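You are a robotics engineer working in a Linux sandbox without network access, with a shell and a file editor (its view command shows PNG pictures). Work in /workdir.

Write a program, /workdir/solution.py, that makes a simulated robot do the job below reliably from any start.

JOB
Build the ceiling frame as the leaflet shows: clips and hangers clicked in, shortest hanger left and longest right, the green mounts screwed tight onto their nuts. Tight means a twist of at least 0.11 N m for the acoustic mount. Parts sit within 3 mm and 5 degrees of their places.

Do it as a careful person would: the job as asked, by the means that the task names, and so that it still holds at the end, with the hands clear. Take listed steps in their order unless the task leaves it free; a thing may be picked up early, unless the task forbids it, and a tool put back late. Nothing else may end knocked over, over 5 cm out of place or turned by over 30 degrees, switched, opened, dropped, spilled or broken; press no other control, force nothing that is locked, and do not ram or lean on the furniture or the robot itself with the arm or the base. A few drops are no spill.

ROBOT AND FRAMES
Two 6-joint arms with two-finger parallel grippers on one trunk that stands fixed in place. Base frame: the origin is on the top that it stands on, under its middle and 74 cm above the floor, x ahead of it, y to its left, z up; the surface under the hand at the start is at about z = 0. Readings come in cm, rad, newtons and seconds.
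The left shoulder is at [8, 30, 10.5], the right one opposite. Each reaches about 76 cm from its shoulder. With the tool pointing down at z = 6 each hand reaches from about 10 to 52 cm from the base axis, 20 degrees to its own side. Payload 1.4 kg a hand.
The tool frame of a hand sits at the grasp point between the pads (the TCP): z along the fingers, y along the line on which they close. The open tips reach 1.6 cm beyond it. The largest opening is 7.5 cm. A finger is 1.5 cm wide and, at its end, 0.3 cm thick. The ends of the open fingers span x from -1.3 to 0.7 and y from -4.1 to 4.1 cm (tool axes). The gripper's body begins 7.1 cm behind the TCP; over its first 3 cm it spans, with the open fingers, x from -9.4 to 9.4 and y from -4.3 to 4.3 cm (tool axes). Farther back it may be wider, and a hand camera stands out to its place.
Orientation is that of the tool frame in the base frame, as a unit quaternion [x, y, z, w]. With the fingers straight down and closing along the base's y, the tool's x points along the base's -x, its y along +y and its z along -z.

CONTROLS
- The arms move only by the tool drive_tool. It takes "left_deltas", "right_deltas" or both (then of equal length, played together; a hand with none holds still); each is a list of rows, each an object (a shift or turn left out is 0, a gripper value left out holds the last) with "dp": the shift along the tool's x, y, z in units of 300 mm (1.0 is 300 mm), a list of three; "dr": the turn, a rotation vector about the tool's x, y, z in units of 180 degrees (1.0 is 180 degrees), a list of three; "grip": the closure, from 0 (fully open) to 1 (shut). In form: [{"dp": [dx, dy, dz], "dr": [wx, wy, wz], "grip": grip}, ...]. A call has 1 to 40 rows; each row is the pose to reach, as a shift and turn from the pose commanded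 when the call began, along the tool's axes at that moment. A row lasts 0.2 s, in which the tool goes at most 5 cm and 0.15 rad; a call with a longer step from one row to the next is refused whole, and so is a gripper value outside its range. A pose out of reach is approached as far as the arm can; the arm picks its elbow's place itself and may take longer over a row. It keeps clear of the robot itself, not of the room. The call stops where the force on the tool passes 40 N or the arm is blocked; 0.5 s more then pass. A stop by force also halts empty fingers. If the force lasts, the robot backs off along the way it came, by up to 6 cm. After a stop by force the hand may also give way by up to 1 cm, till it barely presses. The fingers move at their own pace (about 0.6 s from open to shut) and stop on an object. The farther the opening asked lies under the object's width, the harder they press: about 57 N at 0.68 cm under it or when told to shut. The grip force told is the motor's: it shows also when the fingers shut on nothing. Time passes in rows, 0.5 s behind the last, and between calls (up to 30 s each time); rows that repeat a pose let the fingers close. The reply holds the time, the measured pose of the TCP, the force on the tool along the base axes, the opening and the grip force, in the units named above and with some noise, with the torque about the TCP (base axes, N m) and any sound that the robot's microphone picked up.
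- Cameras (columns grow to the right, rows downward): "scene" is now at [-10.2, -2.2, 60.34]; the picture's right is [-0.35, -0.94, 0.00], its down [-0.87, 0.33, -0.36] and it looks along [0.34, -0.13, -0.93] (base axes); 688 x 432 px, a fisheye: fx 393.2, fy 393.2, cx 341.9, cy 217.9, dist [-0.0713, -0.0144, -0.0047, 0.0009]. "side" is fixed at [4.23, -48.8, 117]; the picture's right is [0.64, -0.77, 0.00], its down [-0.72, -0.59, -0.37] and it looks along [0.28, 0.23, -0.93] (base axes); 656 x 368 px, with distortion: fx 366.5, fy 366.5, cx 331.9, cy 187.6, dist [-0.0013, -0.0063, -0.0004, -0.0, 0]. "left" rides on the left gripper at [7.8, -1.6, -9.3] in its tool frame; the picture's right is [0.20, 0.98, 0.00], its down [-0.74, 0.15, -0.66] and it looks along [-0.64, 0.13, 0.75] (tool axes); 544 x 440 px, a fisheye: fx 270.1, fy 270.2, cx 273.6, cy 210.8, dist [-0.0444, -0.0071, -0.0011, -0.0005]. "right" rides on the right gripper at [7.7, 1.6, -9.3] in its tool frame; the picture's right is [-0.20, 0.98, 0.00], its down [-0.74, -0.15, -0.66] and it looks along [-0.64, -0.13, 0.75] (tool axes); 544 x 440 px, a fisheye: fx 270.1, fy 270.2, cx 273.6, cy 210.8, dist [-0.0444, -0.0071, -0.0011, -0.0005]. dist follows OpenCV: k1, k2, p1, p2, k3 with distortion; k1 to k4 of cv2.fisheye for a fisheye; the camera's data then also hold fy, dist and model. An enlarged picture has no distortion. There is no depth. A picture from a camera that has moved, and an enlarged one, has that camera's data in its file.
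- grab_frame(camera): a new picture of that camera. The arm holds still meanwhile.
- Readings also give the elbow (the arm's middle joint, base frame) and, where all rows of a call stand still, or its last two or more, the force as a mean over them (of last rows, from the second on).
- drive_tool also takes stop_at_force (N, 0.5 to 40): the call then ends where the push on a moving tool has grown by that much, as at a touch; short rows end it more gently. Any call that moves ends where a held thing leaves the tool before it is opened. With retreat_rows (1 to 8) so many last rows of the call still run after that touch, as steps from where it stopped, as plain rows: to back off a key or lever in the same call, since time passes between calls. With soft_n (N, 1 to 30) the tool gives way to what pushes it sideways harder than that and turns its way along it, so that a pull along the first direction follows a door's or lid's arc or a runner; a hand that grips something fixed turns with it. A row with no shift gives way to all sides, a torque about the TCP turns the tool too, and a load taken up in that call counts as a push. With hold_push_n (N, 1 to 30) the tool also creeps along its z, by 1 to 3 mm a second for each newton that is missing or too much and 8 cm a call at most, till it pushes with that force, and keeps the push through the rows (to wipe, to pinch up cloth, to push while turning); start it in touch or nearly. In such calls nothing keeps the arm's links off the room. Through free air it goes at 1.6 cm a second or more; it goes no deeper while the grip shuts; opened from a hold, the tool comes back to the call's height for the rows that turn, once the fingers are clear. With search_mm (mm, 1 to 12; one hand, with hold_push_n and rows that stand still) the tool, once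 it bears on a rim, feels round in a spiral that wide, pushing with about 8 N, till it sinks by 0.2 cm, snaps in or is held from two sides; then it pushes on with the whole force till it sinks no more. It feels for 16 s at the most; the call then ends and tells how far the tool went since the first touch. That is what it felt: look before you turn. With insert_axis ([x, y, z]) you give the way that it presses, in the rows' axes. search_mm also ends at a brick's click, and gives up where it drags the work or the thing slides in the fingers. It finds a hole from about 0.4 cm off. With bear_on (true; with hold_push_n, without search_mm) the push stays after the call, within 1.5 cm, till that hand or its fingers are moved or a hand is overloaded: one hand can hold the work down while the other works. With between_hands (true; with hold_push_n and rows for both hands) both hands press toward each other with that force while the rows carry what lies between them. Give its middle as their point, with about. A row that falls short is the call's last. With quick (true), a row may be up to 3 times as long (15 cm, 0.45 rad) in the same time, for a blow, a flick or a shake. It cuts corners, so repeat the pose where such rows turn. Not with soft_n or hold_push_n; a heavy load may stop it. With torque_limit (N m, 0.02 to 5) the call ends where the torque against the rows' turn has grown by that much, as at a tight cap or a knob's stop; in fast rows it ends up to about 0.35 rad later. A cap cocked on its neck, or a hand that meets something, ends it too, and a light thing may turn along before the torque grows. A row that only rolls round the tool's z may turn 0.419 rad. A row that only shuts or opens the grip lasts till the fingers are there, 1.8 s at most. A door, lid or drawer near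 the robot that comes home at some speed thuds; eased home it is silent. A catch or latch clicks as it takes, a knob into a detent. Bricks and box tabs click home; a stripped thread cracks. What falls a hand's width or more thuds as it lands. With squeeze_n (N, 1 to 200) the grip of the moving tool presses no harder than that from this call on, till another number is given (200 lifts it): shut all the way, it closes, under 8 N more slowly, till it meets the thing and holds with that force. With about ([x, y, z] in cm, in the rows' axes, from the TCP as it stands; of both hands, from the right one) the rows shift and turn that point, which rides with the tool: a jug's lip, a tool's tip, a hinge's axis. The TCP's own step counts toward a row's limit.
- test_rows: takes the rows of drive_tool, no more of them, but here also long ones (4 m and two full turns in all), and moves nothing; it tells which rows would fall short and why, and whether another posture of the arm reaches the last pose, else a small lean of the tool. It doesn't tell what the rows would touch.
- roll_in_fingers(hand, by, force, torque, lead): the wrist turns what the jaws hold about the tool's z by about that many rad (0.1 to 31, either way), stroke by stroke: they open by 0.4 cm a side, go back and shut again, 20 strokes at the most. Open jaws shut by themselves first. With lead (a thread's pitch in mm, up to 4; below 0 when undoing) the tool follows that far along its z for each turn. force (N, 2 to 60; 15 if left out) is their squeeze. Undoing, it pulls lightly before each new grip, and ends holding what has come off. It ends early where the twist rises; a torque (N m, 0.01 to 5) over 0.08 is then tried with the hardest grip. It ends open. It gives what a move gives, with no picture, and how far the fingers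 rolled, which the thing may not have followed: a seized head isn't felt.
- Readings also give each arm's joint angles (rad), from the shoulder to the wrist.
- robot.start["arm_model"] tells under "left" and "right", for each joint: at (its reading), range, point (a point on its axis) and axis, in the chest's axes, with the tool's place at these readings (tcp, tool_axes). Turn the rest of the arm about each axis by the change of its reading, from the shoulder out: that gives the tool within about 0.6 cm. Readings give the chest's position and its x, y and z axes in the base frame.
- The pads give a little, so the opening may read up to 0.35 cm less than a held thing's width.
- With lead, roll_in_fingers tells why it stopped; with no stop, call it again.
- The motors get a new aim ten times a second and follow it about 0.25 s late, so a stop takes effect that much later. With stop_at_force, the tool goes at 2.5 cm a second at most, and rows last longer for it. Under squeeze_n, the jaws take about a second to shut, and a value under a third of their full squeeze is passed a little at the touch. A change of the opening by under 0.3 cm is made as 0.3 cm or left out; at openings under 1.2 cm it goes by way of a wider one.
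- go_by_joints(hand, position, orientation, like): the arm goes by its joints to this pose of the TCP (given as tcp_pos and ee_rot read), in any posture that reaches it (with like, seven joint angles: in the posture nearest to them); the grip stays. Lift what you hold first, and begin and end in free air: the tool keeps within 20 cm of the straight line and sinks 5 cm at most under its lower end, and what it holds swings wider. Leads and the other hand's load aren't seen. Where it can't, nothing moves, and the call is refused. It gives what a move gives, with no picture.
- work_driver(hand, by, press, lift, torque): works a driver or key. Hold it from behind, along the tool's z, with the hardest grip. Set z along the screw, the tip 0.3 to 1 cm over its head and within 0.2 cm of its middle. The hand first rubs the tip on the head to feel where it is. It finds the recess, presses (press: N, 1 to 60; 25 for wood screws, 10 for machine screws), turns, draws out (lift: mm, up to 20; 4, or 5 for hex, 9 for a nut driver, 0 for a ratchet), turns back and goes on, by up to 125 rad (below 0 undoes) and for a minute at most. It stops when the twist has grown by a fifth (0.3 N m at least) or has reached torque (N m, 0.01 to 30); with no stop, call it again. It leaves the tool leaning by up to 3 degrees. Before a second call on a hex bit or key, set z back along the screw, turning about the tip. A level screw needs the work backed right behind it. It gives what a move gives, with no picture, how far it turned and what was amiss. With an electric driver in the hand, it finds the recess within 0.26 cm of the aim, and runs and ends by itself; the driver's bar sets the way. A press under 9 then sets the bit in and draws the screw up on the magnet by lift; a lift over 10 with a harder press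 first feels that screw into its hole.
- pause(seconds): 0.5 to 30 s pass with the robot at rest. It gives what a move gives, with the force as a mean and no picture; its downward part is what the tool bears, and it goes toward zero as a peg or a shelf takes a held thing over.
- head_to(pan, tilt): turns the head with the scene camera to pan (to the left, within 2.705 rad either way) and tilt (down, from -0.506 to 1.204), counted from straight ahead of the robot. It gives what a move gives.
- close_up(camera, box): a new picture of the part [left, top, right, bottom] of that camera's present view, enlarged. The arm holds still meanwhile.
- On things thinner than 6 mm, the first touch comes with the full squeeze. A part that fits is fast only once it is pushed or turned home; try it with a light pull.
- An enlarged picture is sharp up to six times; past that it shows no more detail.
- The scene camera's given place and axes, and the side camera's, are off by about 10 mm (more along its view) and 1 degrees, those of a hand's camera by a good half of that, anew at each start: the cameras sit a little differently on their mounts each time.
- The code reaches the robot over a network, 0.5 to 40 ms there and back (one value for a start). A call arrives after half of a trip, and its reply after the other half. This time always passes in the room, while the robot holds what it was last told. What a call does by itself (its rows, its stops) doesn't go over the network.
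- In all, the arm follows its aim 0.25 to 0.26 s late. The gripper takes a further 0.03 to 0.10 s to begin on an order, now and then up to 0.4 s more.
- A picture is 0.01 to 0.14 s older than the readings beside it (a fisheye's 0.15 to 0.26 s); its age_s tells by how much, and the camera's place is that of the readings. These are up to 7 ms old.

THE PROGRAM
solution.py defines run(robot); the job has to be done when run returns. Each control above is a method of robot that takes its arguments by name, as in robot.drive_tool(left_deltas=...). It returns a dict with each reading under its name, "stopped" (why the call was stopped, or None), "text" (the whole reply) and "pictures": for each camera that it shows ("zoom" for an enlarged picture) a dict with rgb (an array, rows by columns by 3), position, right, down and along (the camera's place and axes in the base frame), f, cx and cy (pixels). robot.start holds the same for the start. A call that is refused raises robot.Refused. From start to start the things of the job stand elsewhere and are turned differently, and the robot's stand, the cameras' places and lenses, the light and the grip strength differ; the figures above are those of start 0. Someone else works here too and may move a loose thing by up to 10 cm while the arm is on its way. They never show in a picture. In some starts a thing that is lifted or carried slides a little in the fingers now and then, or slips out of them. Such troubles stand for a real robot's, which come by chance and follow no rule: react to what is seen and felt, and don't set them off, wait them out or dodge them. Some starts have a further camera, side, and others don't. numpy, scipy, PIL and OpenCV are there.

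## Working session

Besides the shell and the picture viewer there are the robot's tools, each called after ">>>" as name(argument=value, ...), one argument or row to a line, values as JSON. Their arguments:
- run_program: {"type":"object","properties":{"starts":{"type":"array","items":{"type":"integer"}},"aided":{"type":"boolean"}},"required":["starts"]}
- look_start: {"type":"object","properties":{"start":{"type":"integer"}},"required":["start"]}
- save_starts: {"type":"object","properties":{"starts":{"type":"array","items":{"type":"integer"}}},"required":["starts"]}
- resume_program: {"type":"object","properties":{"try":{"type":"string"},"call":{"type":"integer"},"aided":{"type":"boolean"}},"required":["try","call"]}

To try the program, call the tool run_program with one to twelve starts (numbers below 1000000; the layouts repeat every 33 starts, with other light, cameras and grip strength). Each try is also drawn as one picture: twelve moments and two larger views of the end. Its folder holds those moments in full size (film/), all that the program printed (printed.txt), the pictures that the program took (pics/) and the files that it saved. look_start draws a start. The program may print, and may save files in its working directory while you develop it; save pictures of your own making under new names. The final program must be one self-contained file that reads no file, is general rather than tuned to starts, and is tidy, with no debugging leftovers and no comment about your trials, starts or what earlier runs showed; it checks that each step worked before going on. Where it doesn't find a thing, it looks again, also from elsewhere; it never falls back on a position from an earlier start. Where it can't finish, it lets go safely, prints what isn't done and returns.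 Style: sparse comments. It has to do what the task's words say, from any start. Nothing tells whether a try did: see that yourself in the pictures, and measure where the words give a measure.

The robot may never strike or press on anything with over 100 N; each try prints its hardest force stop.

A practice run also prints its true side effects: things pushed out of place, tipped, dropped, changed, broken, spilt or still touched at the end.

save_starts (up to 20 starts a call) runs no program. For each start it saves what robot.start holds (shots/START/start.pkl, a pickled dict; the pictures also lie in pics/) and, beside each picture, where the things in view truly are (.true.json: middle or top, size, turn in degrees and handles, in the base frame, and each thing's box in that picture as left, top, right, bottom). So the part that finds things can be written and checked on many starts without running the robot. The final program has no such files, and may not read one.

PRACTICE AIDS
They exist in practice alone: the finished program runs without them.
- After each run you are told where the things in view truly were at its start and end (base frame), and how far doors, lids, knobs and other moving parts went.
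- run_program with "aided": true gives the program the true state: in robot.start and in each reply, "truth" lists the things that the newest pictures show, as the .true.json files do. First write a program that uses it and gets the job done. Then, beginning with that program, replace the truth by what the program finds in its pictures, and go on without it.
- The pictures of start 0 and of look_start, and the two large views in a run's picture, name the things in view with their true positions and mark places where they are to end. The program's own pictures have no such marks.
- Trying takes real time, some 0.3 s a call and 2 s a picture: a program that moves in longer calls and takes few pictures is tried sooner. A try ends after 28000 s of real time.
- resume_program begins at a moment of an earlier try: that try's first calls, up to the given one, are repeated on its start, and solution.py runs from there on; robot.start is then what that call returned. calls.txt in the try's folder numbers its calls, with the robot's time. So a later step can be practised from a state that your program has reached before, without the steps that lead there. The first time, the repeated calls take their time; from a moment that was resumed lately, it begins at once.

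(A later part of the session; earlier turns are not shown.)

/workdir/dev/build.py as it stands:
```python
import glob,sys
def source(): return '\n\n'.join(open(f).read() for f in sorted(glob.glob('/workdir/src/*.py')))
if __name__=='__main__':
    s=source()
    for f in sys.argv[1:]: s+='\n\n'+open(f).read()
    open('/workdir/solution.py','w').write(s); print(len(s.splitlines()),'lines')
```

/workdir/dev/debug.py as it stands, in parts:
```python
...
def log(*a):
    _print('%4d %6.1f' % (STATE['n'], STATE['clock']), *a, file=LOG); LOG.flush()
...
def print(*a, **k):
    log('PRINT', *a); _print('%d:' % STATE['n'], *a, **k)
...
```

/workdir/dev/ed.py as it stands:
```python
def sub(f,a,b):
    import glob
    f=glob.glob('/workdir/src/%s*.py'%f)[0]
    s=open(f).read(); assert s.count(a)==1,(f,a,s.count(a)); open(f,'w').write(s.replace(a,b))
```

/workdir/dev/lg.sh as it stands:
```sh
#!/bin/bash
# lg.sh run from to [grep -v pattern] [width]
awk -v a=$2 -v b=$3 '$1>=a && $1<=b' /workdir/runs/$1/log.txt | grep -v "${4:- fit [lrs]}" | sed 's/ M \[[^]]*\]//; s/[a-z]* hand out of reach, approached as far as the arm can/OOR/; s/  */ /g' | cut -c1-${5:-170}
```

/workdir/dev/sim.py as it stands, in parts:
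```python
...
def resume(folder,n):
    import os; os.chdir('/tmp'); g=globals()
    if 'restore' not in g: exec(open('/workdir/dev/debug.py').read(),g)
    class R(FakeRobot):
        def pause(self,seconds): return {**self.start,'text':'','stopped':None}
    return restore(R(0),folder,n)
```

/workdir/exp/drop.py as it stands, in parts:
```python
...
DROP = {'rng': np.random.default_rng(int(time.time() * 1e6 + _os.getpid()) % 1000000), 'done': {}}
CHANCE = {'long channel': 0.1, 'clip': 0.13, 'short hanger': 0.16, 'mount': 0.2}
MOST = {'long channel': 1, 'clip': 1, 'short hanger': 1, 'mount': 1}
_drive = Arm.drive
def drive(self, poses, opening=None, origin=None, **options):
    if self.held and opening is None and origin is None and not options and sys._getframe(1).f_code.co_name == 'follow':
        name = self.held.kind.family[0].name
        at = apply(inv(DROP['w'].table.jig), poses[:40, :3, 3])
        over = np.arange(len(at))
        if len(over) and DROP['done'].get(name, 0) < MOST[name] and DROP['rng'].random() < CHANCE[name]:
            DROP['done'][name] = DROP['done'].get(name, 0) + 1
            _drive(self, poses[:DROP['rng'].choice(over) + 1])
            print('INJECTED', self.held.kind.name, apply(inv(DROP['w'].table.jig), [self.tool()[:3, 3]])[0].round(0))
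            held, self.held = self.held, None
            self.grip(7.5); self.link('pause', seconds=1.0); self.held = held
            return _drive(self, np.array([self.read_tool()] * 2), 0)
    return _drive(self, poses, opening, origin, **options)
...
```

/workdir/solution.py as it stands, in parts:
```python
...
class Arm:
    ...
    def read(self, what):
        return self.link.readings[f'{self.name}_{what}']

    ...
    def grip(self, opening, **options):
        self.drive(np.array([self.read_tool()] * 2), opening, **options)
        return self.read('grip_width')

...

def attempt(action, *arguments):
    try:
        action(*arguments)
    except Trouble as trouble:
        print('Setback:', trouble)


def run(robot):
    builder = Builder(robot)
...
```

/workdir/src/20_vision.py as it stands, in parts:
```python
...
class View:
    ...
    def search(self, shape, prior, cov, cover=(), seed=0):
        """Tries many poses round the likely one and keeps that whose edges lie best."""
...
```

```bash
cd /workdir && dev/lg.sh 050_start118 436 494 " fit " 150 | grep -v "AIM\|> " | awk '{$2=""; print}' | cut -c1-135
```

```text
437  . drive r 16 [ 28.35 -16.18 5.65] F [1.1 0.5 1.4] w 5.28 59.8
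438  . drive r 2 [ 28.39 -16.08 5.34] F [-0.5 0. 0.7] w 5.28 59.5
439  . drive r 2 [ 28.43 -16.03 5.28] F [0.2 0.1 2.2] w 5.28 59.5
440  . drive r 2 [ 28.47 -16.04 5.26] F [-2.1 0.7 6.4] w 5.28 60.0
441  . drive r 2 [ 28.49 -16.05 5.2 ] F [-2.7 -0.9 6.4] w 5.28 59.8
442  . drive r 2 [ 28.54 -16.07 5.3 ] F [-0.9 0.1 0.9] w 5.28 59.1
443  . drive r 5 [ 28.41 -16.07 5.15] F [-0.5 0.2 7. ] w 5.28 60.5
444  . drive r 5 [ 28.22 -16.12 5.01] F [ 1. 0.5 11.2] w 5.28 60.2
445  . drive r 5 [ 28.02 -16.11 4.65] F [ 1.5 1.3 15. ] w 5.28 59.8 OOR: row 4 (row 4: the arm would meet the robot's body; short by 0.
446  . drive r 5 [ 28.04 -16.15 4.65] F [ 0.9 1.4 15. ] w 5.28 59.3 OOR: row 1 (row 1: the arm would meet the robot's body; short by 0.
447  . drive r 5 [ 28.04 -16.15 4.65] F [ 1.1 0.8 16.3] w 5.28 59.7 OOR: row 1 (row 1: the arm would meet the robot's body; short by 0.
448  . drive r 5 [ 28.04 -16.15 4.65] F [ 1.2 1.1 15.1] w 5.28 60.4 OOR: row 1 (row 1: the arm would meet the robot's body; short by 0.
449  . drive r 5 [ 28.04 -16.15 4.65] F [ 1.2 1.3 15.6] w 5.28 60.0 OOR: row 1 (row 1: the arm would meet the robot's body; short by 0.
450  . drive r 23 [ 33.07 -12.76 14.68] F [ 0.4 0. -0.9] w 5.28 59.7
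451  . drive r 5 [ 33.23 -12.65 18.83] F [-0.1 0. -0.1] w 5.28 60.3
451  PRINT Setback: the clip does not click in
452  HOP clip right [ 52.7 -65.1 1.5] lean 42 to [ 27.8 -15.8 4.8] lean 42 w 5.4 PLACE cost 6.3
453  . drive r 5 [ 28.37 -16.03 10.01] F [0.1 0.9 1. ] w 5.28 59.7
455  . drive r 4 [ 28.08 -16.27 8.24] F [-0.5 -0.4 -0.2] w 5.28 60.1
456  . drive r 2 [ 28.31 -16.2 8.34] F [ 0. 0.9 -0.8] w 5.28 60.0
458  . drive r 16 [ 28.52 -16.07 5.78] F [-0.7 -0.4 0.7] w 5.28 60.0
459  . drive r 2 [ 28.47 -16.12 5.4 ] F [-0.6 -1.1 -0.3] w 5.28 60.0
460  . drive r 2 [ 28.48 -16.07 5.3 ] F [-1.2 -0.1 2. ] w 5.28 59.8
461  . drive r 2 [ 28.51 -16.05 5.26] F [-2. 0.1 4.1] w 5.28 59.9
462  . drive r 2 [ 28.55 -16.06 5.23] F [-4.2 -0.3 7.5] w 5.28 60.4
463  . drive r 2 [ 28.55 -16.09 5.32] F [-1.5 -1.3 0.3] w 5.28 59.5
464  . drive r 5 [ 28.41 -16.09 5.2 ] F [ 1.1 -0.1 6.3] w 5.28 60.1
465  . drive r 5 [ 28.26 -16.11 4.98] F [ 0.6 0.8 11.5] w 5.28 59.7
466  . drive r 5 [ 28.05 -16.15 4.66] F [ 2.6 1.2 14.8] w 5.28 59.9
467  . drive r 5 [ 28.04 -16.15 4.66] F [ 1.3 1.5 15.6] w 5.28 59.6 OOR: row 1 (row 1: the arm would meet the robot's body; short by 0.
468  . drive r 5 [ 28.04 -16.15 4.66] F [ 1.8 1.6 15.6] w 5.28 60.1 OOR: row 1 (row 1: the arm would meet the robot's body; short by 0.
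469  . drive r 5 [ 28.04 -16.15 4.66] F [ 1.1 1. 15.1] w 5.28 59.9 OOR: row 1 (row 1: the arm would meet the robot's body; short by 0.7
470  . drive r 5 [ 28.04 -16.15 4.66] F [ 1.5 0.7 14.9] w 5.28 60.1 OOR: row 1 (row 1: the arm would meet the robot's body; short by 0.
471  . drive r 23 [ 33.11 -12.79 14.79] F [-0.1 -1.7 -0.9] w 5.28 60.0
472  . drive r 5 [ 33.14 -12.86 18.86] F [ 0.5 -0.2 -2.7] w 5.28 60.1
472  PRINT Setback: the clip does not click in
473  HOP clip right [ 52.7 -65.1 1.5] lean 42 to [25.2 -3.5 2.9] lean 42 w 5.4 spot cost 6.1
474  . drive r 6 [24.89 -3.65 6.18] F [-0.3 -2.4 -1.1] w 5.28 59.8
476  . drive r 3 [25.28 -3.43 4.72] F [1. 1. 1.2] w 5.28 59.9
477  . drive r 4 [25.22 -3.75 3.73] F [ 0.6 -0.5 0.2] w 5.28 59.9
478  . drive r 2 [25.23 -3.78 3.41] F [-0.5 -1.4 -0.5] w 5.28 60.2
479  . drive r 2 [25.27 -3.73 3.22] F [0. 0.6 1.4] w 5.28 59.6
480  . drive r 2 [25.28 -3.73 3.21] F [-1.5 0.9 3.9] w 5.28 60.1
481  . drive r 2 [25.36 -3.7 3.22] F [-1.5 0.4 5. ] w 5.28 60.1
482  . drive r 2 [25.39 -3.68 3.2 ] F [-2.4 0.8 8.2] w 5.28 60.0
483  . drive r 2 [25.41 -3.68 3.24] F [-0.9 -0.6 0.4] w 5.28 59.7
484  . drive r 2 [25.39 -3.66 3.22] F [0.4 0.8 1.3] w 7.5 0.1
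485  . drive r 6 [23.23 -4.04 6.76] F [ 0.2 -1.3 -0.7] w 7.5 0.0
486  HOP clip right [26.1 -3.4 1.5] lean 6 to [ 28.4 -15.8 5.1] lean 6 w 5.4 PLACE cost 2.8
487  . drive r 7 [25.52 -3.61 7.73] F [0. 0. 0.2] w 7.5 0.1
489  . drive r 5 [25.65 -3.86 5.2 ] F [-0.5 1.2 0.5] w 7.5 0.1
491  . drive r 4 [25.59 -3.64 3.11] F [-1.1 -0.3 -0.8] w 7.5 0.0
492  . drive r 2 [25.83 -3.84 3.11] F [2. 2.1 0.9] w 7.5 0.1
493  . drive r 2 {'squeeze_n': 200} [25.85 -3.8 3.09] F [-0.5 -1.4 0.3] w 5.28 59.2
494  . drive r 6 [25.81 -3.97 6.69] F [-1.2 0.3 -0.9] w 5.28 59.7
```

```bash
cd /workdir && python3 - <<'E'
import glob,re
for r in sorted(glob.glob('runs/050_*')+glob.glob('runs/048_*')+glob.glob('runs/042_*')):
    L=[l for l in open(r+'/log.txt') if ' . drive' in l]; out=[]
    F=lambda l: float(re.search(r'F \[([^]]*)\]',l).group(1).split()[2])
    for i,l in enumerate(L):
        if 'snap' in l: out.append('%d'%max(F(L[i-1]),F(l)))
    print(r[5:],' '.join(out),end=' | ')
E
```

```text
042_start37 18 22 21 18 16 23 19 20 20 | 042_start43 19 24 20 17 22 18 17 22 17 | 042_start48 18 19 19 27 20 18 21 16 20 | 042_start49 22 17 21 18 18 | 042_start50 22 22 17 19 22 23 22 19 26 | 042_start53 24 19 17 17 18 18 15 16 15 | 042_start54 18 19 16 16 17 21 21 20 22 | 042_start55 22 23 18 23 17 21 20 16 21 | 042_start57 17 17 17 16 23 16 22 17 21 | 042_start58 19 18 22 18 21 20 18 14 20 | 042_start74 17 18 18 17 23 23 17 22 16 | 042_start79 17 22 18 18 23 18 22 21 22 | 048_start10 21 18 19 19 27 18 22 20 16 | 048_start13 24 17 17 16 21 17 22 14 14 | 048_start15 19 17 23 17 22 17 17 15 23 | 048_start16 22 23 16 19 22 22 24 16 21 | 048_start17 18 17 18 17 22 22 16 20 20 | 048_start22 17 15 22 15 17 16 22 20 22 | 048_start24 15 17 17 17 17 18 15 21 21 | 048_start25 18 16 16 23 21 21 15 21 20 | 048_start26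 18 20 17 18 17 17 21 20 19 | 048_start39 17 19 18 17 22 18 18 22 21 | 048_start4 21 17 16 22 18 15 20 20 20 | 048_start8 20 22 18 17 19 16 23 22 21 | 050_start100 16 15 18 23 17 17 16 21 20 | 050_start103 16 17 22 16 18 21 15 20 21 | 050_start106 24 21 23 23 17 16 20 16 20 | 050_start109 18 19 18 18 18 18 23 22 21 | 050_start112 24 17 23 23 19 15 22 20 16 | 050_start115 17 15 24 17 17 17 21 21 20 | 050_start118 14 22 22 17 20 16 16 22 21 | 050_start121 23 18 17 21 22 15 21 21 21 | 050_start124 23 25 21 18 19 22 20 20 21 | 050_start127 16 17 23 18 17 17 17 15 21 | 050_start130 19 23 20 23 17 19 17 15 21 | 050_start134 18 17 24 21 22 22 17 20 15 | 
```

```bash
cd /workdir && python3 - <<'E'
exec(open('/workdir/dev/ed.py').read())
sub('80','''def attempt(action, *arguments):
    try:
        action(*arguments)
    except Trouble as trouble:
''','''def attempt(action, *arguments):
    """Goes on after a step that has failed, or whose picture or pose could not be worked with."""
    try:
        action(*arguments)
    except (Trouble, ValueError, IndexError, cv2.error) as trouble:
''')
open('/workdir/dev/debug.py','a').write('''
def attempt(action, *arguments):
    try: action(*arguments)
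    except Trouble as trouble: print('Setback:', trouble)
    except (ValueError, IndexError, cv2.error): print('BUG', '\\n'.join(l[:160] for l in traceback.format_exc(limit=-3).split('\\n') if '~~' not in l and '^^' not in l))
''')
s=open('/workdir/exp/drop.py').read()
s=s.replace('''            _drive(self, poses[:DROP['rng'].choice(over) + 1])
''','''            k = DROP['rng'].choice(over) + 1
            _drive(self, poses[:k])
''').replace('''            self.grip(7.5); self.link''','''            if len(poses) > k: _drive(self, poses[k:k + 4], 7.5)
            self.grip(7.5); self.link''').replace("'clip': 1, 'short hanger': 1, 'mount': 1}","'clip': 1, 'short hanger': 1, 'mount': 2}").replace("'mount': 0.2}","'mount': 0.13}")
open('/workdir/exp/drop.py','w').write(s)
E
python3 dev/build.py dev/debug.py exp/drop.py; python3 -c "import ast;ast.parse(open('/workdir/solution.py').read())"
```

```text
2365 lines
```

>>> run_program(
  starts=[201,204,207,210,213,216,219,222,225,228,233,236],
  aided=true,
)

```text
start 201: the program ran to its end; ended at 2232 s after 1432 calls; force stops 0; side effects: none; picture: runs/051_start201/film.png
truly, at the start (base frame, cm): long channel middle [32.7, -33.3, 0.9], turned 0.0 degrees; long channel middle [37.6, -42.4, 0.9], turned -6.0 degrees; short channel middle [34.5, 11.0, 0.9], turned 0.0 degrees; short channel middle [35.4, 19.8, 0.9], turned 0.0 degrees; short channel middle [41.1, 29.4, 0.9], turned -4.0 degrees; saddle clip middle [11.4, -44.7, 1.6], turned -70.0 degrees; saddle clip middle [10.2, -56.9, 1.6], turned -9.0 degrees; saddle clip middle [32.4, -53.2, 1.6], turned -117.0 degrees; saddle clip middle [16.2, -68.0, 1.6], turned -65.0 degrees; saddle clip middle [49.4, -51.2, 1.6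], turned -105.0 degrees; saddle clip middle [44.7, -59.3, 1.6], turned -58.0 degrees; short hanger middle [32.7, 38.8, 1.3], turned -8.0 degrees; medium hanger middle [50.1, 38.4, 1.3], turned -7.0 degrees; long hanger middle [19.6, 35.3, 1.0], turned 24.0 degrees; acoustic mount middle [51.1, 15.1, 1.5], turned 4.0 degrees; acoustic mount middle [51.0, 22.1, 1.5], turned -98.0 degrees
truly, at the end (base frame, cm): long channel middle [28.8, -12.0, 2.1], turned 90.0 degrees; long channel middle [43.2, -12.0, 2.1], turned 90.0 degrees; short channel middle [36.0, -22.5, 3.9], turned 0.0 degrees; short channel middle [36.0, -1.5, 3.9], turned 0.0 degrees; short channel middle [36.0, -12.0, 3.9], turned 180.0 degrees; saddle clip middle [43.2, -1.5, 3.5], turned -91.0 degrees; saddle clip middle [28.8, -22.5, 3.5], turned 90.0 degrees; saddle clip middle [28.8, -12.0, 3.5], turned -90.0 degrees; saddle clip middle [28.8, -1.5, 3.5], turned 90.0 degrees; saddle clip middle [43.2, -22.5, 3.5], turned -90.0 degrees; saddle clip middle [43.2, -12.0, 3.5], turned -90.0 degrees; short hanger middle [36.0, -1.5, 7.0], turned 0.0 degrees; medium hanger middle [36.0, -12.0, 8.0], turned 0.0 degrees; long hanger middle [36.0, -22.5, 9.0], turned 0.0 degrees; acoustic mount middle [36.0, -1.5, 11.0], turned -21.0 degrees; acoustic mount middle [36.0, -12.0, 13.0], turned 174.0 degrees
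309: Setback: the short channel does not go in
324: Setback: the short channel does not go in
750: INJECTED medium hanger [-10.  31.   7.]
754: Setback: the medium hanger is gone
1074: INJECTED mount [-14.  11.  15.]
1078: Setback: the mount is gone
1103: INJECTED mount [26. 29. 11.]
1107: Setback: the mount is gone
1432: The ceiling frame is built.
real 3223 s, cpu 275 s

start 204: the program ran to its end; ended at 2164 s after 1223 calls; force stops 0; side effects: none; picture: runs/051_start204/film.png
truly, at the start (base frame, cm): long channel middle [36.0, -39.8, 0.9], turned 4.0 degrees; long channel middle [52.8, -48.9, 0.9], turned -178.0 degrees; short channel middle [23.7, 39.7, 0.9], turned 6.0 degrees; short channel middle [32.7, 10.6, 0.9], turned -24.0 degrees; short channel middle [33.7, 23.4, 0.9], turned -2.0 degrees; saddle clip middle [14.4, -47.9, 1.6], turned -172.0 degrees; saddle clip middle [12.8, -66.9, 1.6], turned -48.0 degrees; saddle clip middle [37.4, -58.2, 1.6], turned -120.0 degrees; saddle clip middle [32.8, -72.8, 1.6], turned -20.0 degrees; saddle clip middle [55.2, -59.0, 1.6], turned 23.0 degrees; saddle clip middle [28.2, -58.6, 1.6], turned -116.0 degrees; short hanger middle [24.4, 32.2, 3.8], turned 13.0 degrees; medium hanger middle [45.5, 34.3, 1.3], turned -124.0 degrees; long hanger middle [12.6, 17.9, 1.0], turned -161.0 degrees; acoustic mount middle [53.3, 4.8, 1.5], turned -84.0 degrees; acoustic mount middle [60.3, 14.0, 1.5], turned 105.0 degrees
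truly, at the end (base frame, cm): long channel middle [43.2, -17.0, 2.1], turned 90.0 degrees; long channel middle [28.8, -17.0, 2.1], turned -90.0 degrees; short channel middle [36.0, -17.0, 3.9], turned 180.0 degrees; short channel middle [36.0, -6.5, 3.9], turned 0.0 degrees; short channel middle [36.0, -27.5, 3.9], turned 180.0 degrees; saddle clip middle [28.8, -27.5, 3.5], turned -90.0 degrees; saddle clip middle [28.8, -6.5, 3.5], turned 90.0 degrees; saddle clip middle [43.2, -27.5, 3.5], turned -89.0 degrees; saddle clip middle [43.2, -17.0, 3.5], turned 90.0 degrees; saddle clip middle [43.2, -6.5, 3.5], turned 90.0 degrees; saddle clip middle [28.8, -17.0, 3.5], turned -90.0 degrees; short hanger middle [36.0, -6.5, 7.0], turned 179.0 degrees; medium hanger middle [36.0, -17.0, 8.0], turned 0.0 degrees; long hanger middle [36.0, -27.5, 9.0], turned 0.0 degrees; acoustic mount middle [36.0, -6.5, 11.0], turned -132.0 degrees; acoustic mount middle [36.0, -17.0, 13.0], turned -61.0 degrees
142: Setback: the long channel is gone
165: INJECTED long channel [-3. -2.  8.]
169: Setback: the long channel is gone
336: Setback: the short channel is gone
626: INJECTED short hanger [-11.  19.  12.]
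630: Setback: the short hanger is gone
818: Setback: the long hanger does not go in
1223: The ceiling frame is built.
real 3152 s, cpu 299 s

start 207: the program ran to its end; ended at 3614 s after 2134 calls; force stops 0; side effects: cf clip5 on the floor; picture: runs/051_start207/film.png
truly, at the start (base frame, cm): long channel middle [30.3, -39.6, 0.9], turned -6.0 degrees; long channel middle [41.2, -48.8, 0.9], turned -178.0 degrees; short channel middle [27.7, 5.0, 0.9], turned -3.0 degrees; short channel middle [30.8, 13.6, 0.9], turned -7.0 degrees; short channel middle [26.2, 25.6, 0.9], turned -2.0 degrees; saddle clip middle [18.6, -51.4, 1.6], turned 78.0 degrees; saddle clip middle [7.9, -57.1, 1.6], turned 33.0 degrees; saddle clip middle [32.6, -60.0, 1.6], turned -84.0 degrees; saddle clip middle [34.8, -69.7, 1.6], turned 29.0 degrees; saddle clip middle [48.9, -59.3, 1.6], turned -84.0 degrees; saddle clip middle [44.7, -68.7, 1.6], turned -132.0 degrees; short hanger middle [35.5, 36.5, 1.3], turned -17.0 degrees; medium hanger middle [50.6, 35.7, 1.3], turned 19.0 degrees; long hanger middle [15.1, 42.2, 0.8], turned 53.0 degrees; acoustic mount middle [46.9, 7.5, 1.5], turned -74.0 degrees; acoustic mount middle [53.7, 16.1, 1.5], turned -68.0 degrees
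truly, at the end (base frame, cm): long channel middle [28.7, -17.1, 2.1], turned 90.0 degrees; long channel middle [43.2, -17.0, 2.1], turned 90.0 degrees; short channel middle [36.0, -27.5, 3.9], turned 0.0 degrees; short channel middle [36.0, -6.5, 3.9], turned 0.0 degrees; short channel middle [36.0, -17.0, 3.9], turned -180.0 degrees; saddle clip middle [28.7, -27.6, 3.5], turned 90.0 degrees; saddle clip middle [28.7, -17.1, 3.5], turned 90.0 degrees; saddle clip middle [28.7, -6.6, 3.5], turned -90.0 degrees; saddle clip middle [43.2, -17.0, 3.5], turned 90.0 degrees; saddle clip middle [43.2, -27.5, 3.5], turned -89.0 degrees; saddle clip middle [-12.0, 31.2, -72.4], turned 129.0 degrees; short hanger middle [35.5, 36.5, 1.3], turned -17.0 degrees; medium hanger middle [50.6, 35.7, 1.3], turned 19.0 degrees; long hanger middle [15.1, 42.2, 0.8], turned 53.0 degrees; acoustic mount middle [46.9, 7.5, 1.5], turned -74.0 degrees; acoustic mount middle [53.7, 16.1, 1.5], turned -68.0 degrees
212: INJECTED long channel [  4. -30.  17.]
216: Setback: the long channel is gone
260: Setback: the short channel is gone
523: Setback: the clip is gone
589: INJECTED clip [ 20. -33.  30.]
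593: Setback: the clip is gone
2134: Not done: clip, short hanger, medium hanger, long hanger, mount, mount, mount
real 5197 s, cpu 1287 s

start 210: the program ran to its end; ended at 5113 s after 2568 calls; force stops 0; side effects: none; picture: runs/051_start210/film.png
truly, at the start (base frame, cm): long channel middle [35.6, 0.2, 0.9], turned 0.0 degrees; long channel middle [48.7, -7.9, 0.9], turned -6.0 degrees; short channel middle [31.2, 45.7, 0.9], turned 0.0 degrees; short channel middle [14.0, 55.0, 0.9], turned 3.0 degrees; short channel middle [33.0, 62.5, 0.9], turned -1.0 degrees; saddle clip middle [24.4, -9.9, 1.6], turned 7.0 degrees; saddle clip middle [23.7, -33.7, 1.6], turned -117.0 degrees; saddle clip middle [25.7, -19.2, 1.6], turned -98.0 degrees; saddle clip middle [36.4, -18.1, 1.6], turned -92.0 degrees; saddle clip middle [35.0, -29.0, 1.6], turned -59.0 degrees; saddle clip middle [52.8, -25.3, 1.6], turned -104.0 degrees; short hanger middle [31.7, 72.0, 1.3], turned 84.0 degrees; medium hanger middle [40.2, 71.7, 1.3], turned -159.0 degrees; long hanger middle [19.6, 73.8, 1.0], turned -161.0 degrees; acoustic mount middle [51.8, 53.7, 1.5], turned -57.0 degrees; acoustic mount middle [56.5, 61.9, 1.5], turned 20.0 degrees
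truly, at the end (base frame, cm): long channel middle [28.8, 23.0, 2.1], turned -90.0 degrees; long channel middle [43.2, 23.0, 2.1], turned -90.0 degrees; short channel middle [36.0, 12.5, 3.9], turned 0.0 degrees; short channel middle [36.0, 23.0, 3.9], turned 0.0 degrees; short channel middle [36.0, 33.5, 3.9], turned 0.0 degrees; saddle clip middle [28.8, 33.5, 3.5], turned 90.0 degrees; saddle clip middle [43.1, 33.5, 3.5], turned 90.0 degrees; saddle clip middle [28.8, 12.5, 3.5], turned -90.0 degrees; saddle clip middle [28.8, 23.0, 3.5], turned -90.0 degrees; saddle clip middle [43.2, 23.0, 3.5], turned 90.0 degrees; saddle clip middle [43.2, 12.5, 3.5], turned 89.0 degrees; short hanger middle [36.0, 33.5, 7.0], turned -1.0 degrees; medium hanger middle [36.0, 23.0, 8.0], turned 0.0 degrees; long hanger middle [36.0, 12.5, 9.0], turned 180.0 degrees; acoustic mount middle [36.0, 33.5, 11.0], turned 159.0 degrees; acoustic mount middle [36.0, 23.0, 13.0], turned -15.0 degrees
301: INJECTED short channel [-8. 23.  9.]
305: Setback: the short channel is gone
634: Setback: the short channel is gone
661: Setback: the short channel is gone
1145: INJECTED clip [-6.  1. 11.]
1149: Setback: the clip is gone
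1223: Setback: the clip does not go in
1235: Setback: the clip does not go in
1559: INJECTED short hanger [-14. -30.   7.]
1563: Setback: the short hanger is gone
1780: INJECTED mount [11. 11. 14.]
1784: Setback: the mount is gone
1810: INJECTED mount [ 6. -6. 21.]
1814: Setback: the mount is gone
2146: Setback: the mount is gone
2162: Setback: the mount is gone
2176: Setback: the mount is gone
2199: Setback: the mount is gone
2215: Setback: the mount is gone
2229: Setback: the mount is gone
2260: Setback: the mount is gone
2284: Setback: the mount is gone
2568: The ceiling frame is built.
real 7272 s, cpu 1904 s

start 213: the program ran to its end; ended at 2545 s after 1545 calls; force stops 0; side effects: none; picture: runs/051_start213/film.png
truly, at the start (base frame, cm): long channel middle [36.4, -40.9, 0.9], turned -1.0 degrees; long channel middle [39.1, -75.8, 0.9], turned 178.0 degrees; short channel middle [33.9, 6.6, 0.9], turned -2.0 degrees; short channel middle [31.8, 15.2, 0.9], turned 3.0 degrees; short channel middle [26.5, 22.6, 0.9], turned 0.0 degrees; saddle clip middle [19.5, -50.3, 1.6], turned 158.0 degrees; saddle clip middle [11.6, -59.1, 1.6], turned -36.0 degrees; saddle clip middle [35.2, -59.4, 1.6], turned -131.0 degrees; saddle clip middle [25.7, -59.0, 1.6], turned 81.0 degrees; saddle clip middle [40.4, -48.9, 1.6], turned -24.0 degrees; saddle clip middle [40.8, -67.6, 1.6], turned 18.0 degrees; short hanger middle [37.7, 37.0, 1.3], turned -123.0 degrees; medium hanger middle [50.2, 37.0, 1.3], turned -148.0 degrees; long hanger middle [21.0, 34.3, 1.0], turned 133.0 degrees; acoustic mount middle [59.5, 9.1, 1.5], turned 127.0 degrees; acoustic mount middle [48.8, 19.6, 1.5], turned -177.0 degrees
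truly, at the end (base frame, cm): long channel middle [43.2, -17.0, 2.1], turned 90.0 degrees; long channel middle [28.8, -16.9, 2.1], turned 90.0 degrees; short channel middle [36.0, -27.5, 3.9], turned 0.0 degrees; short channel middle [36.0, -6.5, 3.9], turned 0.0 degrees; short channel middle [36.0, -17.0, 3.9], turned 0.0 degrees; saddle clip middle [28.8, -27.4, 3.5], turned -90.0 degrees; saddle clip middle [28.8, -17.0, 3.6], turned 90.0 degrees; saddle clip middle [43.2, -17.0, 3.6], turned 90.0 degrees; saddle clip middle [28.7, -6.4, 3.5], turned 91.0 degrees; saddle clip middle [43.1, -6.5, 3.5], turned 90.0 degrees; saddle clip middle [43.2, -27.5, 3.5], turned 91.0 degrees; short hanger middle [36.0, -6.5, 7.0], turned -1.0 degrees; medium hanger middle [36.0, -17.0, 8.0], turned 0.0 degrees; long hanger middle [36.0, -27.5, 9.0], turned 0.0 degrees; acoustic mount middle [36.0, -6.5, 11.0], turned 100.0 degrees; acoustic mount middle [36.0, -17.0, 13.0], turned -142.0 degrees
185: Setback: the long channel does not go in
203: Setback: the long channel does not go in
266: Setback: the long channel is gone
418: INJECTED short channel [-2.  4. 10.]
422: Setback: the short channel is gone
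620: INJECTED clip [  5. -36.  11.]
624: Setback: the clip is gone
671: Setback: the clip does not go in
1048: INJECTED long hanger [-2. -7. 19.]
1052: Setback: the long hanger is gone
1545: The ceiling frame is built.
real 3750 s, cpu 407 s

start 216: the program ran to its end; ended at 2362 s after 1472 calls; force stops 0; side effects: none; picture: runs/051_start216/film.png
truly, at the start (base frame, cm): long channel middle [26.9, -39.6, 0.9], turned -7.0 degrees; long channel middle [39.3, -48.8, 0.9], turned 4.0 degrees; short channel middle [32.2, 5.5, 0.9], turned 9.0 degrees; short channel middle [35.4, 15.1, 0.9], turned -2.0 degrees; short channel middle [30.4, 23.7, 0.9], turned 2.0 degrees; saddle clip middle [14.4, -52.1, 1.6], turned -100.0 degrees; saddle clip middle [16.5, -69.3, 1.6], turned -142.0 degrees; saddle clip middle [37.4, -57.0, 1.6], turned -104.0 degrees; saddle clip middle [35.5, -68.3, 1.6], turned -27.0 degrees; saddle clip middle [48.2, -58.7, 1.6], turned -58.0 degrees; saddle clip middle [50.5, -72.0, 1.6], turned -165.0 degrees; short hanger middle [38.4, 37.6, 1.3], turned -33.0 degrees; medium hanger middle [49.9, 30.5, 1.3], turned 161.0 degrees; long hanger middle [18.2, 35.0, 1.0], turned -28.0 degrees; acoustic mount middle [48.4, 4.4, 1.5], turned 38.0 degrees; acoustic mount middle [60.9, 14.0, 1.5], turned 95.0 degrees
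truly, at the end (base frame, cm): long channel middle [43.2, -17.1, 2.1], turned 90.0 degrees; long channel middle [28.8, -17.0, 2.1], turned 90.0 degrees; short channel middle [36.0, -27.5, 3.9], turned 0.0 degrees; short channel middle [36.0, -6.5, 3.9], turned 0.0 degrees; short channel middle [36.0, -17.0, 3.9], turned 180.0 degrees; saddle clip middle [28.8, -27.5, 3.5], turned -90.0 degrees; saddle clip middle [28.8, -17.0, 3.5], turned -90.0 degrees; saddle clip middle [43.2, -27.6, 3.5], turned -90.0 degrees; saddle clip middle [28.8, -6.5, 3.5], turned -91.0 degrees; saddle clip middle [43.2, -17.1, 3.5], turned -90.0 degrees; saddle clip middle [43.3, -6.6, 3.5], turned 90.0 degrees; short hanger middle [36.0, -6.5, 7.0], turned -1.0 degrees; medium hanger middle [36.0, -17.0, 8.0], turned -1.0 degrees; long hanger middle [36.0, -27.5, 9.0], turned -1.0 degrees; acoustic mount middle [36.0, -6.5, 11.0], turned 62.0 degrees; acoustic mount middle [36.0, -17.0, 13.0], turned 92.0 degrees
141: INJECTED long channel [ -6. -17.   8.]
145: Setback: the long channel is gone
453: Setback: the clip does not go in
598: INJECTED clip [ -3. -47.   6.]
602: Setback: the clip is gone
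812: INJECTED medium hanger [-10.  25.  10.]
816: Setback: the medium hanger is gone
1153: INJECTED mount [11. 27. 11.]
1157: Setback: the mount is gone
1394: Setback: the mount does not go in
1472: The ceiling frame is built.
real 3469 s, cpu 301 s

start 219: the program ran to its end; ended at 2597 s after 1639 calls; force stops 0; side effects: none; picture: runs/051_start219/film.png
truly, at the start (base frame, cm): long channel middle [34.9, -51.0, 0.9], turned 1.0 degrees; long channel middle [41.0, -58.3, 0.9], turned 0.0 degrees; short channel middle [34.2, 1.7, 0.9], turned -178.0 degrees; short channel middle [10.4, 6.7, 0.9], turned 99.0 degrees; short channel middle [28.1, 9.1, 0.9], turned -4.0 degrees; saddle clip middle [23.9, -69.5, 1.6], turned -92.0 degrees; saddle clip middle [11.0, -80.3, 1.6], turned 46.0 degrees; saddle clip middle [20.6, -61.0, 1.6], turned -123.0 degrees; saddle clip middle [30.0, -83.3, 1.6], turned 63.0 degrees; saddle clip middle [53.8, -73.2, 1.6], turned -82.0 degrees; saddle clip middle [45.6, -72.8, 1.6], turned 174.0 degrees; short hanger middle [37.1, 26.6, 1.3], turned 129.0 degrees; medium hanger middle [49.7, 20.9, 1.3], turned 31.0 degrees; long hanger middle [17.7, 29.0, 1.0], turned 115.0 degrees; acoustic mount middle [53.1, -1.1, 1.5], turned -29.0 degrees; acoustic mount middle [52.0, 10.0, 1.5], turned -176.0 degrees
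truly, at the end (base frame, cm): long channel middle [28.8, -27.0, 2.1], turned -90.0 degrees; long channel middle [43.2, -27.0, 2.1], turned 90.0 degrees; short channel middle [36.0, -27.0, 3.9], turned 180.0 degrees; short channel middle [36.0, -16.5, 3.9], turned 0.0 degrees; short channel middle [35.9, -37.5, 3.9], turned 0.0 degrees; saddle clip middle [28.9, -37.5, 3.5], turned -90.0 degrees; saddle clip middle [43.2, -27.0, 3.5], turned 90.0 degrees; saddle clip middle [43.2, -16.5, 3.5], turned 91.0 degrees; saddle clip middle [28.8, -16.5, 3.5], turned 90.0 degrees; saddle clip middle [28.8, -27.0, 3.5], turned -90.0 degrees; saddle clip middle [43.2, -37.5, 3.5], turned -90.0 degrees; short hanger middle [36.0, -16.5, 7.0], turned 180.0 degrees; medium hanger middle [36.0, -27.0, 8.0], turned 180.0 degrees; long hanger middle [35.9, -37.5, 9.0], turned 0.0 degrees; acoustic mount middle [36.0, -16.5, 11.0], turned -23.0 degrees; acoustic mount middle [36.0, -27.0, 13.0], turned -141.0 degrees
155: Setback: the long channel is gone
343: INJECTED clip [-10. -29.   9.]
347: Setback: the clip is gone
503: Setback: the clip does not click in
811: INJECTED short hanger [-17.  26.   9.]
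815: Setback: the short hanger is gone
1253: INJECTED mount [18. 26. 12.]
1257: Setback: the mount is gone
1318: INJECTED mount [ 0. -1. 18.]
1322: Setback: the mount is gone
1639: The ceiling frame is built.
real 3839 s, cpu 380 s

start 222: the program ran to its end; ended at 2255 s after 1385 calls; force stops 0; side effects: none; picture: runs/051_start222/film.png
truly, at the start (base frame, cm): long channel middle [25.0, 2.5, 0.9], turned 161.0 degrees; long channel middle [33.9, -9.8, 0.9], turned -2.0 degrees; short channel middle [36.5, 46.1, 0.9], turned 0.0 degrees; short channel middle [33.9, 54.3, 0.9], turned -2.0 degrees; short channel middle [35.3, 63.6, 0.9], turned 10.0 degrees; saddle clip middle [16.1, -17.8, 1.6], turned -99.0 degrees; saddle clip middle [24.4, -23.2, 1.6], turned -34.0 degrees; saddle clip middle [36.0, -17.7, 1.6], turned -102.0 degrees; saddle clip middle [25.3, -30.7, 1.6], turned 165.0 degrees; saddle clip middle [59.2, -19.4, 1.6], turned 163.0 degrees; saddle clip middle [50.7, -30.3, 1.6], turned 164.0 degrees; short hanger middle [21.1, 73.7, 1.3], turned -81.0 degrees; medium hanger middle [35.9, 77.0, 1.3], turned 51.0 degrees; long hanger middle [7.2, 69.1, 1.0], turned 13.0 degrees; acoustic mount middle [62.8, 48.7, 1.5], turned 163.0 degrees; acoustic mount middle [50.4, 52.8, 1.5], turned 72.0 degrees
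truly, at the end (base frame, cm): long channel middle [28.8, 23.0, 2.1], turned 90.0 degrees; long channel middle [43.2, 23.0, 2.1], turned -90.0 degrees; short channel middle [36.0, 33.5, 3.9], turned 0.0 degrees; short channel middle [36.0, 23.0, 3.9], turned 0.0 degrees; short channel middle [36.0, 12.5, 3.9], turned 0.0 degrees; saddle clip middle [43.2, 23.0, 3.5], turned -90.0 degrees; saddle clip middle [43.1, 12.5, 3.5], turned 90.0 degrees; saddle clip middle [28.8, 33.5, 3.5], turned -90.0 degrees; saddle clip middle [28.8, 12.5, 3.5], turned 90.0 degrees; saddle clip middle [43.2, 33.5, 3.5], turned -90.0 degrees; saddle clip middle [28.8, 23.0, 3.5], turned -90.0 degrees; short hanger middle [36.0, 33.5, 7.0], turned 180.0 degrees; medium hanger middle [36.0, 23.0, 8.0], turned -1.0 degrees; long hanger middle [36.0, 12.5, 9.0], turned -180.0 degrees; acoustic mount middle [36.0, 33.5, 11.0], turned 155.0 degrees; acoustic mount middle [36.0, 23.0, 13.0], turned 31.0 degrees
505: Setback: the clip does not go in
623: INJECTED clip [ 5. -3. 12.]
627: Setback: the clip is gone
755: INJECTED short hanger [-19. -12.  18.]
759: Setback: the short hanger is gone
1143: Setback: the mount is gone
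1145: Setback: the left arm was stopped: stopped in row 4 (left hand): the held thing left the tool; the commanded pose is now the measured one
1385: The ceiling frame is built.
real 3394 s, cpu 343 s

start 225: the program ran to its end; ended at 1999 s after 1216 calls; force stops 0; side effects: none; picture: runs/051_start225/film.png
truly, at the start (base frame, cm): long channel middle [35.7, -39.8, 0.9], turned 2.0 degrees; long channel middle [41.7, -48.1, 0.9], turned 0.0 degrees; short channel middle [26.6, 6.5, 0.9], turned 4.0 degrees; short channel middle [32.9, 15.6, 0.9], turned 0.0 degrees; short channel middle [33.0, 22.5, 0.9], turned -1.0 degrees; saddle clip middle [10.0, -47.4, 1.6], turned -13.0 degrees; saddle clip middle [15.4, -61.8, 1.6], turned -172.0 degrees; saddle clip middle [31.9, -56.7, 1.6], turned -90.0 degrees; saddle clip middle [26.9, -64.9, 1.6], turned 152.0 degrees; saddle clip middle [47.2, -58.9, 1.6], turned -125.0 degrees; saddle clip middle [37.5, -69.0, 1.6], turned -120.0 degrees; short hanger middle [37.7, 34.0, 1.3], turned 42.0 degrees; medium hanger middle [51.3, 31.5, 1.3], turned -81.0 degrees; long hanger middle [25.7, 31.4, 1.0], turned -19.0 degrees; acoustic mount middle [48.0, 4.6, 1.5], turned -168.0 degrees; acoustic mount middle [58.7, 11.5, 1.5], turned 119.0 degrees
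truly, at the end (base frame, cm): long channel middle [28.7, -17.0, 2.1], turned 90.0 degrees; long channel middle [43.1, -17.0, 2.1], turned -90.0 degrees; short channel middle [36.0, -27.5, 3.9], turned 0.0 degrees; short channel middle [36.0, -6.5, 3.9], turned 0.0 degrees; short channel middle [36.0, -17.0, 3.9], turned 180.0 degrees; saddle clip middle [28.7, -27.5, 3.5], turned 90.0 degrees; saddle clip middle [28.7, -17.0, 3.5], turned -90.0 degrees; saddle clip middle [28.7, -6.5, 3.5], turned -90.0 degrees; saddle clip middle [43.1, -27.5, 3.5], turned -90.0 degrees; saddle clip middle [43.1, -17.0, 3.5], turned -90.0 degrees; saddle clip middle [43.1, -6.5, 3.5], turned -90.0 degrees; short hanger middle [36.0, -6.5, 7.0], turned 179.0 degrees; medium hanger middle [36.0, -17.0, 8.0], turned -1.0 degrees; long hanger middle [36.0, -27.5, 9.0], turned 0.0 degrees; acoustic mount middle [36.0, -6.5, 11.0], turned 100.0 degrees; acoustic mount middle [36.0, -17.0, 13.0], turned 12.0 degrees
159: INJECTED long channel [ 9. -9. 16.]
163: Setback: the long channel is gone
568: INJECTED short hanger [-15.  24.   8.]
572: Setback: the short hanger is gone
812: INJECTED mount [ 8.  1. 21.]
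816: Setback: the mount is gone
842: INJECTED mount [ 9. 14. 11.]
846: Setback: the mount is gone
1216: The ceiling frame is built.
real 2835 s, cpu 234 s

start 228: the program ran to its end; ended at 2422 s after 1556 calls; force stops 0; side effects: none; picture: runs/051_start228/film.png
truly, at the start (base frame, cm): long channel middle [32.3, 0.9, 0.9], turned -7.0 degrees; long channel middle [35.6, -7.6, 0.9], turned 1.0 degrees; short channel middle [30.7, 45.2, 0.9], turned 4.0 degrees; short channel middle [35.6, 53.0, 0.9], turned 4.0 degrees; short channel middle [11.1, 69.9, 0.9], turned -99.0 degrees; saddle clip middle [16.9, -15.6, 1.6], turned 40.0 degrees; saddle clip middle [26.1, -30.0, 1.6], turned -101.0 degrees; saddle clip middle [36.6, -17.4, 1.6], turned 65.0 degrees; saddle clip middle [26.8, -17.4, 1.6], turned -88.0 degrees; saddle clip middle [50.5, -17.8, 1.6], turned -178.0 degrees; saddle clip middle [47.2, -27.3, 1.6], turned -59.0 degrees; short hanger middle [23.8, 63.7, 1.3], turned -5.0 degrees; medium hanger middle [41.7, 70.9, 1.3], turned 94.0 degrees; long hanger middle [24.9, 78.6, 1.0], turned 12.0 degrees; acoustic mount middle [47.9, 44.1, 1.5], turned -113.0 degrees; acoustic mount middle [52.4, 57.4, 1.5], turned 35.0 degrees
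truly, at the end (base frame, cm): long channel middle [28.8, 23.0, 2.1], turned -90.0 degrees; long channel middle [43.1, 23.0, 2.1], turned 90.0 degrees; short channel middle [36.0, 33.5, 3.9], turned 0.0 degrees; short channel middle [36.0, 23.0, 3.9], turned 0.0 degrees; short channel middle [36.0, 12.5, 3.9], turned 180.0 degrees; saddle clip middle [28.8, 33.5, 3.5], turned 90.0 degrees; saddle clip middle [28.8, 12.5, 3.5], turned 90.0 degrees; saddle clip middle [43.1, 12.5, 3.5], turned 89.0 degrees; saddle clip middle [43.1, 33.5, 3.5], turned 90.0 degrees; saddle clip middle [28.8, 23.0, 3.5], turned -91.0 degrees; saddle clip middle [43.1, 23.0, 3.5], turned 90.0 degrees; short hanger middle [36.0, 33.5, 7.0], turned 180.0 degrees; medium hanger middle [36.0, 23.0, 8.0], turned 179.0 degrees; long hanger middle [36.0, 12.5, 9.0], turned 0.0 degrees; acoustic mount middle [36.0, 33.5, 11.0], turned 36.0 degrees; acoustic mount middle [36.0, 23.0, 13.0], turned -14.0 degrees
499: INJECTED clip [-3. 29.  8.]
503: Setback: the clip is gone
912: INJECTED medium hanger [-16. -20.  14.]
916: Setback: the medium hanger is gone
1018: Setback: the long hanger is gone
1169: INJECTED mount [ 0.  6. 17.]
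1173: Setback: the mount is gone
1556: The ceiling frame is built.
real 3527 s, cpu 341 s

start 233: the program ran to its end; ended at 2318 s after 1361 calls; force stops 0; side effects: none; picture: runs/051_start233/film.png
truly, at the start (base frame, cm): long channel middle [28.2, -24.1, 0.9], turned 9.0 degrees; long channel middle [29.7, -34.3, 0.9], turned -2.0 degrees; short channel middle [14.1, -6.1, 0.9], turned 82.0 degrees; short channel middle [22.3, 21.0, 0.9], turned 12.0 degrees; short channel middle [36.6, 36.2, 0.9], turned -4.0 degrees; saddle clip middle [16.6, -49.6, 1.6], turned -125.0 degrees; saddle clip middle [22.9, -58.5, 1.6], turned -149.0 degrees; saddle clip middle [34.9, -50.6, 1.6], turned 21.0 degrees; saddle clip middle [25.0, -50.0, 1.6], turned -116.0 degrees; saddle clip middle [51.0, -37.6, 1.6], turned -80.0 degrees; saddle clip middle [53.4, -47.1, 1.6], turned 157.0 degrees; short hanger middle [38.0, 47.2, 1.3], turned -28.0 degrees; medium hanger middle [27.9, 50.5, 1.3], turned -110.0 degrees; long hanger middle [18.1, 45.4, 1.0], turned -52.0 degrees; acoustic mount middle [44.0, 20.5, 1.5], turned 54.0 degrees; acoustic mount middle [46.3, 28.3, 1.5], turned -105.0 degrees
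truly, at the end (base frame, cm): long channel middle [28.9, -2.0, 2.1], turned 90.0 degrees; long channel middle [43.3, -2.0, 2.1], turned 90.0 degrees; short channel middle [36.0, -12.5, 3.9], turned 0.0 degrees; short channel middle [36.0, -2.0, 3.9], turned 0.0 degrees; short channel middle [36.0, 8.5, 3.9], turned 0.0 degrees; saddle clip middle [43.3, -2.0, 3.5], turned 90.0 degrees; saddle clip middle [43.3, -12.5, 3.5], turned -90.0 degrees; saddle clip middle [28.9, -12.5, 3.5], turned 90.0 degrees; saddle clip middle [28.9, -2.0, 3.5], turned -90.0 degrees; saddle clip middle [28.9, 8.5, 3.5], turned 90.0 degrees; saddle clip middle [43.3, 8.5, 3.5], turned 89.0 degrees; short hanger middle [36.0, 8.5, 7.0], turned -180.0 degrees; medium hanger middle [36.0, -2.0, 8.0], turned -1.0 degrees; long hanger middle [36.0, -12.5, 9.0], turned 0.0 degrees; acoustic mount middle [36.0, 8.5, 11.0], turned 61.0 degrees; acoustic mount middle [36.0, -2.0, 13.0], turned -23.0 degrees
183: Setback: the long channel does not go in
185: INJECTED long channel [-7. -1.  6.]
188: Setback: the long channel is gone
369: INJECTED clip [-16. -46.   8.]
373: Setback: the clip is gone
789: Setback: the medium hanger is gone
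818: INJECTED medium hanger [ 0. 53.  7.]
822: Setback: the medium hanger is gone
1010: INJECTED mount [-0. -1. 18.]
1013: Setback: the mount is gone
1038: INJECTED mount [-0.  0. 18.]
1042: Setback: the mount is gone
1277: Setback: the mount does not go in
1361: The ceiling frame is built.
real 3461 s, cpu 335 s

start 236: the program ran to its end; ended at 2633 s after 1672 calls; force stops 0; side effects: none; picture: runs/051_start236/film.png
truly, at the start (base frame, cm): long channel middle [33.5, 0.8, 0.9], turned -176.0 degrees; long channel middle [36.5, -8.5, 0.9], turned 1.0 degrees; short channel middle [23.3, 44.8, 0.9], turned 6.0 degrees; short channel middle [20.1, 54.9, 0.9], turned -3.0 degrees; short channel middle [33.0, 62.5, 0.9], turned -1.0 degrees; saddle clip middle [13.4, -4.8, 1.6], turned -55.0 degrees; saddle clip middle [28.4, -32.3, 1.6], turned -46.0 degrees; saddle clip middle [31.4, -20.9, 1.6], turned -72.0 degrees; saddle clip middle [37.3, -33.9, 1.6], turned 174.0 degrees; saddle clip middle [49.5, -19.2, 1.6], turned 165.0 degrees; saddle clip middle [51.9, -28.7, 1.6], turned 179.0 degrees; short hanger middle [41.1, 75.4, 1.3], turned 67.0 degrees; medium hanger middle [52.0, 72.7, 1.3], turned 24.0 degrees; long hanger middle [23.0, 74.5, 1.0], turned 82.0 degrees; acoustic mount middle [41.3, 48.1, 1.5], turned 75.0 degrees; acoustic mount middle [61.7, 49.4, 1.5], turned 104.0 degrees
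truly, at the end (base frame, cm): long channel middle [28.9, 23.0, 2.1], turned 90.0 degrees; long channel middle [43.2, 23.0, 2.1], turned -90.0 degrees; short channel middle [36.0, 23.0, 3.9], turned 0.0 degrees; short channel middle [36.0, 12.5, 3.9], turned 0.0 degrees; short channel middle [36.0, 33.5, 3.9], turned 0.0 degrees; saddle clip middle [28.9, 33.5, 3.5], turned -91.0 degrees; saddle clip middle [28.9, 23.0, 3.5], turned -90.0 degrees; saddle clip middle [43.2, 33.5, 3.5], turned 89.0 degrees; saddle clip middle [43.2, 12.5, 3.5], turned 90.0 degrees; saddle clip middle [28.9, 12.5, 3.5], turned -90.0 degrees; saddle clip middle [43.2, 23.0, 3.5], turned -90.0 degrees; short hanger middle [36.0, 33.5, 7.0], turned 0.0 degrees; medium hanger middle [36.0, 23.0, 8.0], turned 0.0 degrees; long hanger middle [36.0, 12.5, 9.0], turned -1.0 degrees; acoustic mount middle [36.0, 33.5, 11.0], turned -89.0 degrees; acoustic mount middle [36.0, 23.0, 13.0], turned 62.0 degrees
234: Setback: the short channel does not go in
368: INJECTED clip [-11. -25.   6.]
372: Setback: the clip is gone
907: INJECTED long hanger [15. 20. 15.]
911: Setback: the long hanger is gone
1013: INJECTED mount [ 2. -8. 20.]
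1017: Setback: the mount is gone
1035: Setback: the left hand has met something
1104: INJECTED mount [11. 41.  8.]
1108: Setback: the mount is gone
1672: The ceiling frame is built.
real 3697 s, cpu 377 s
```

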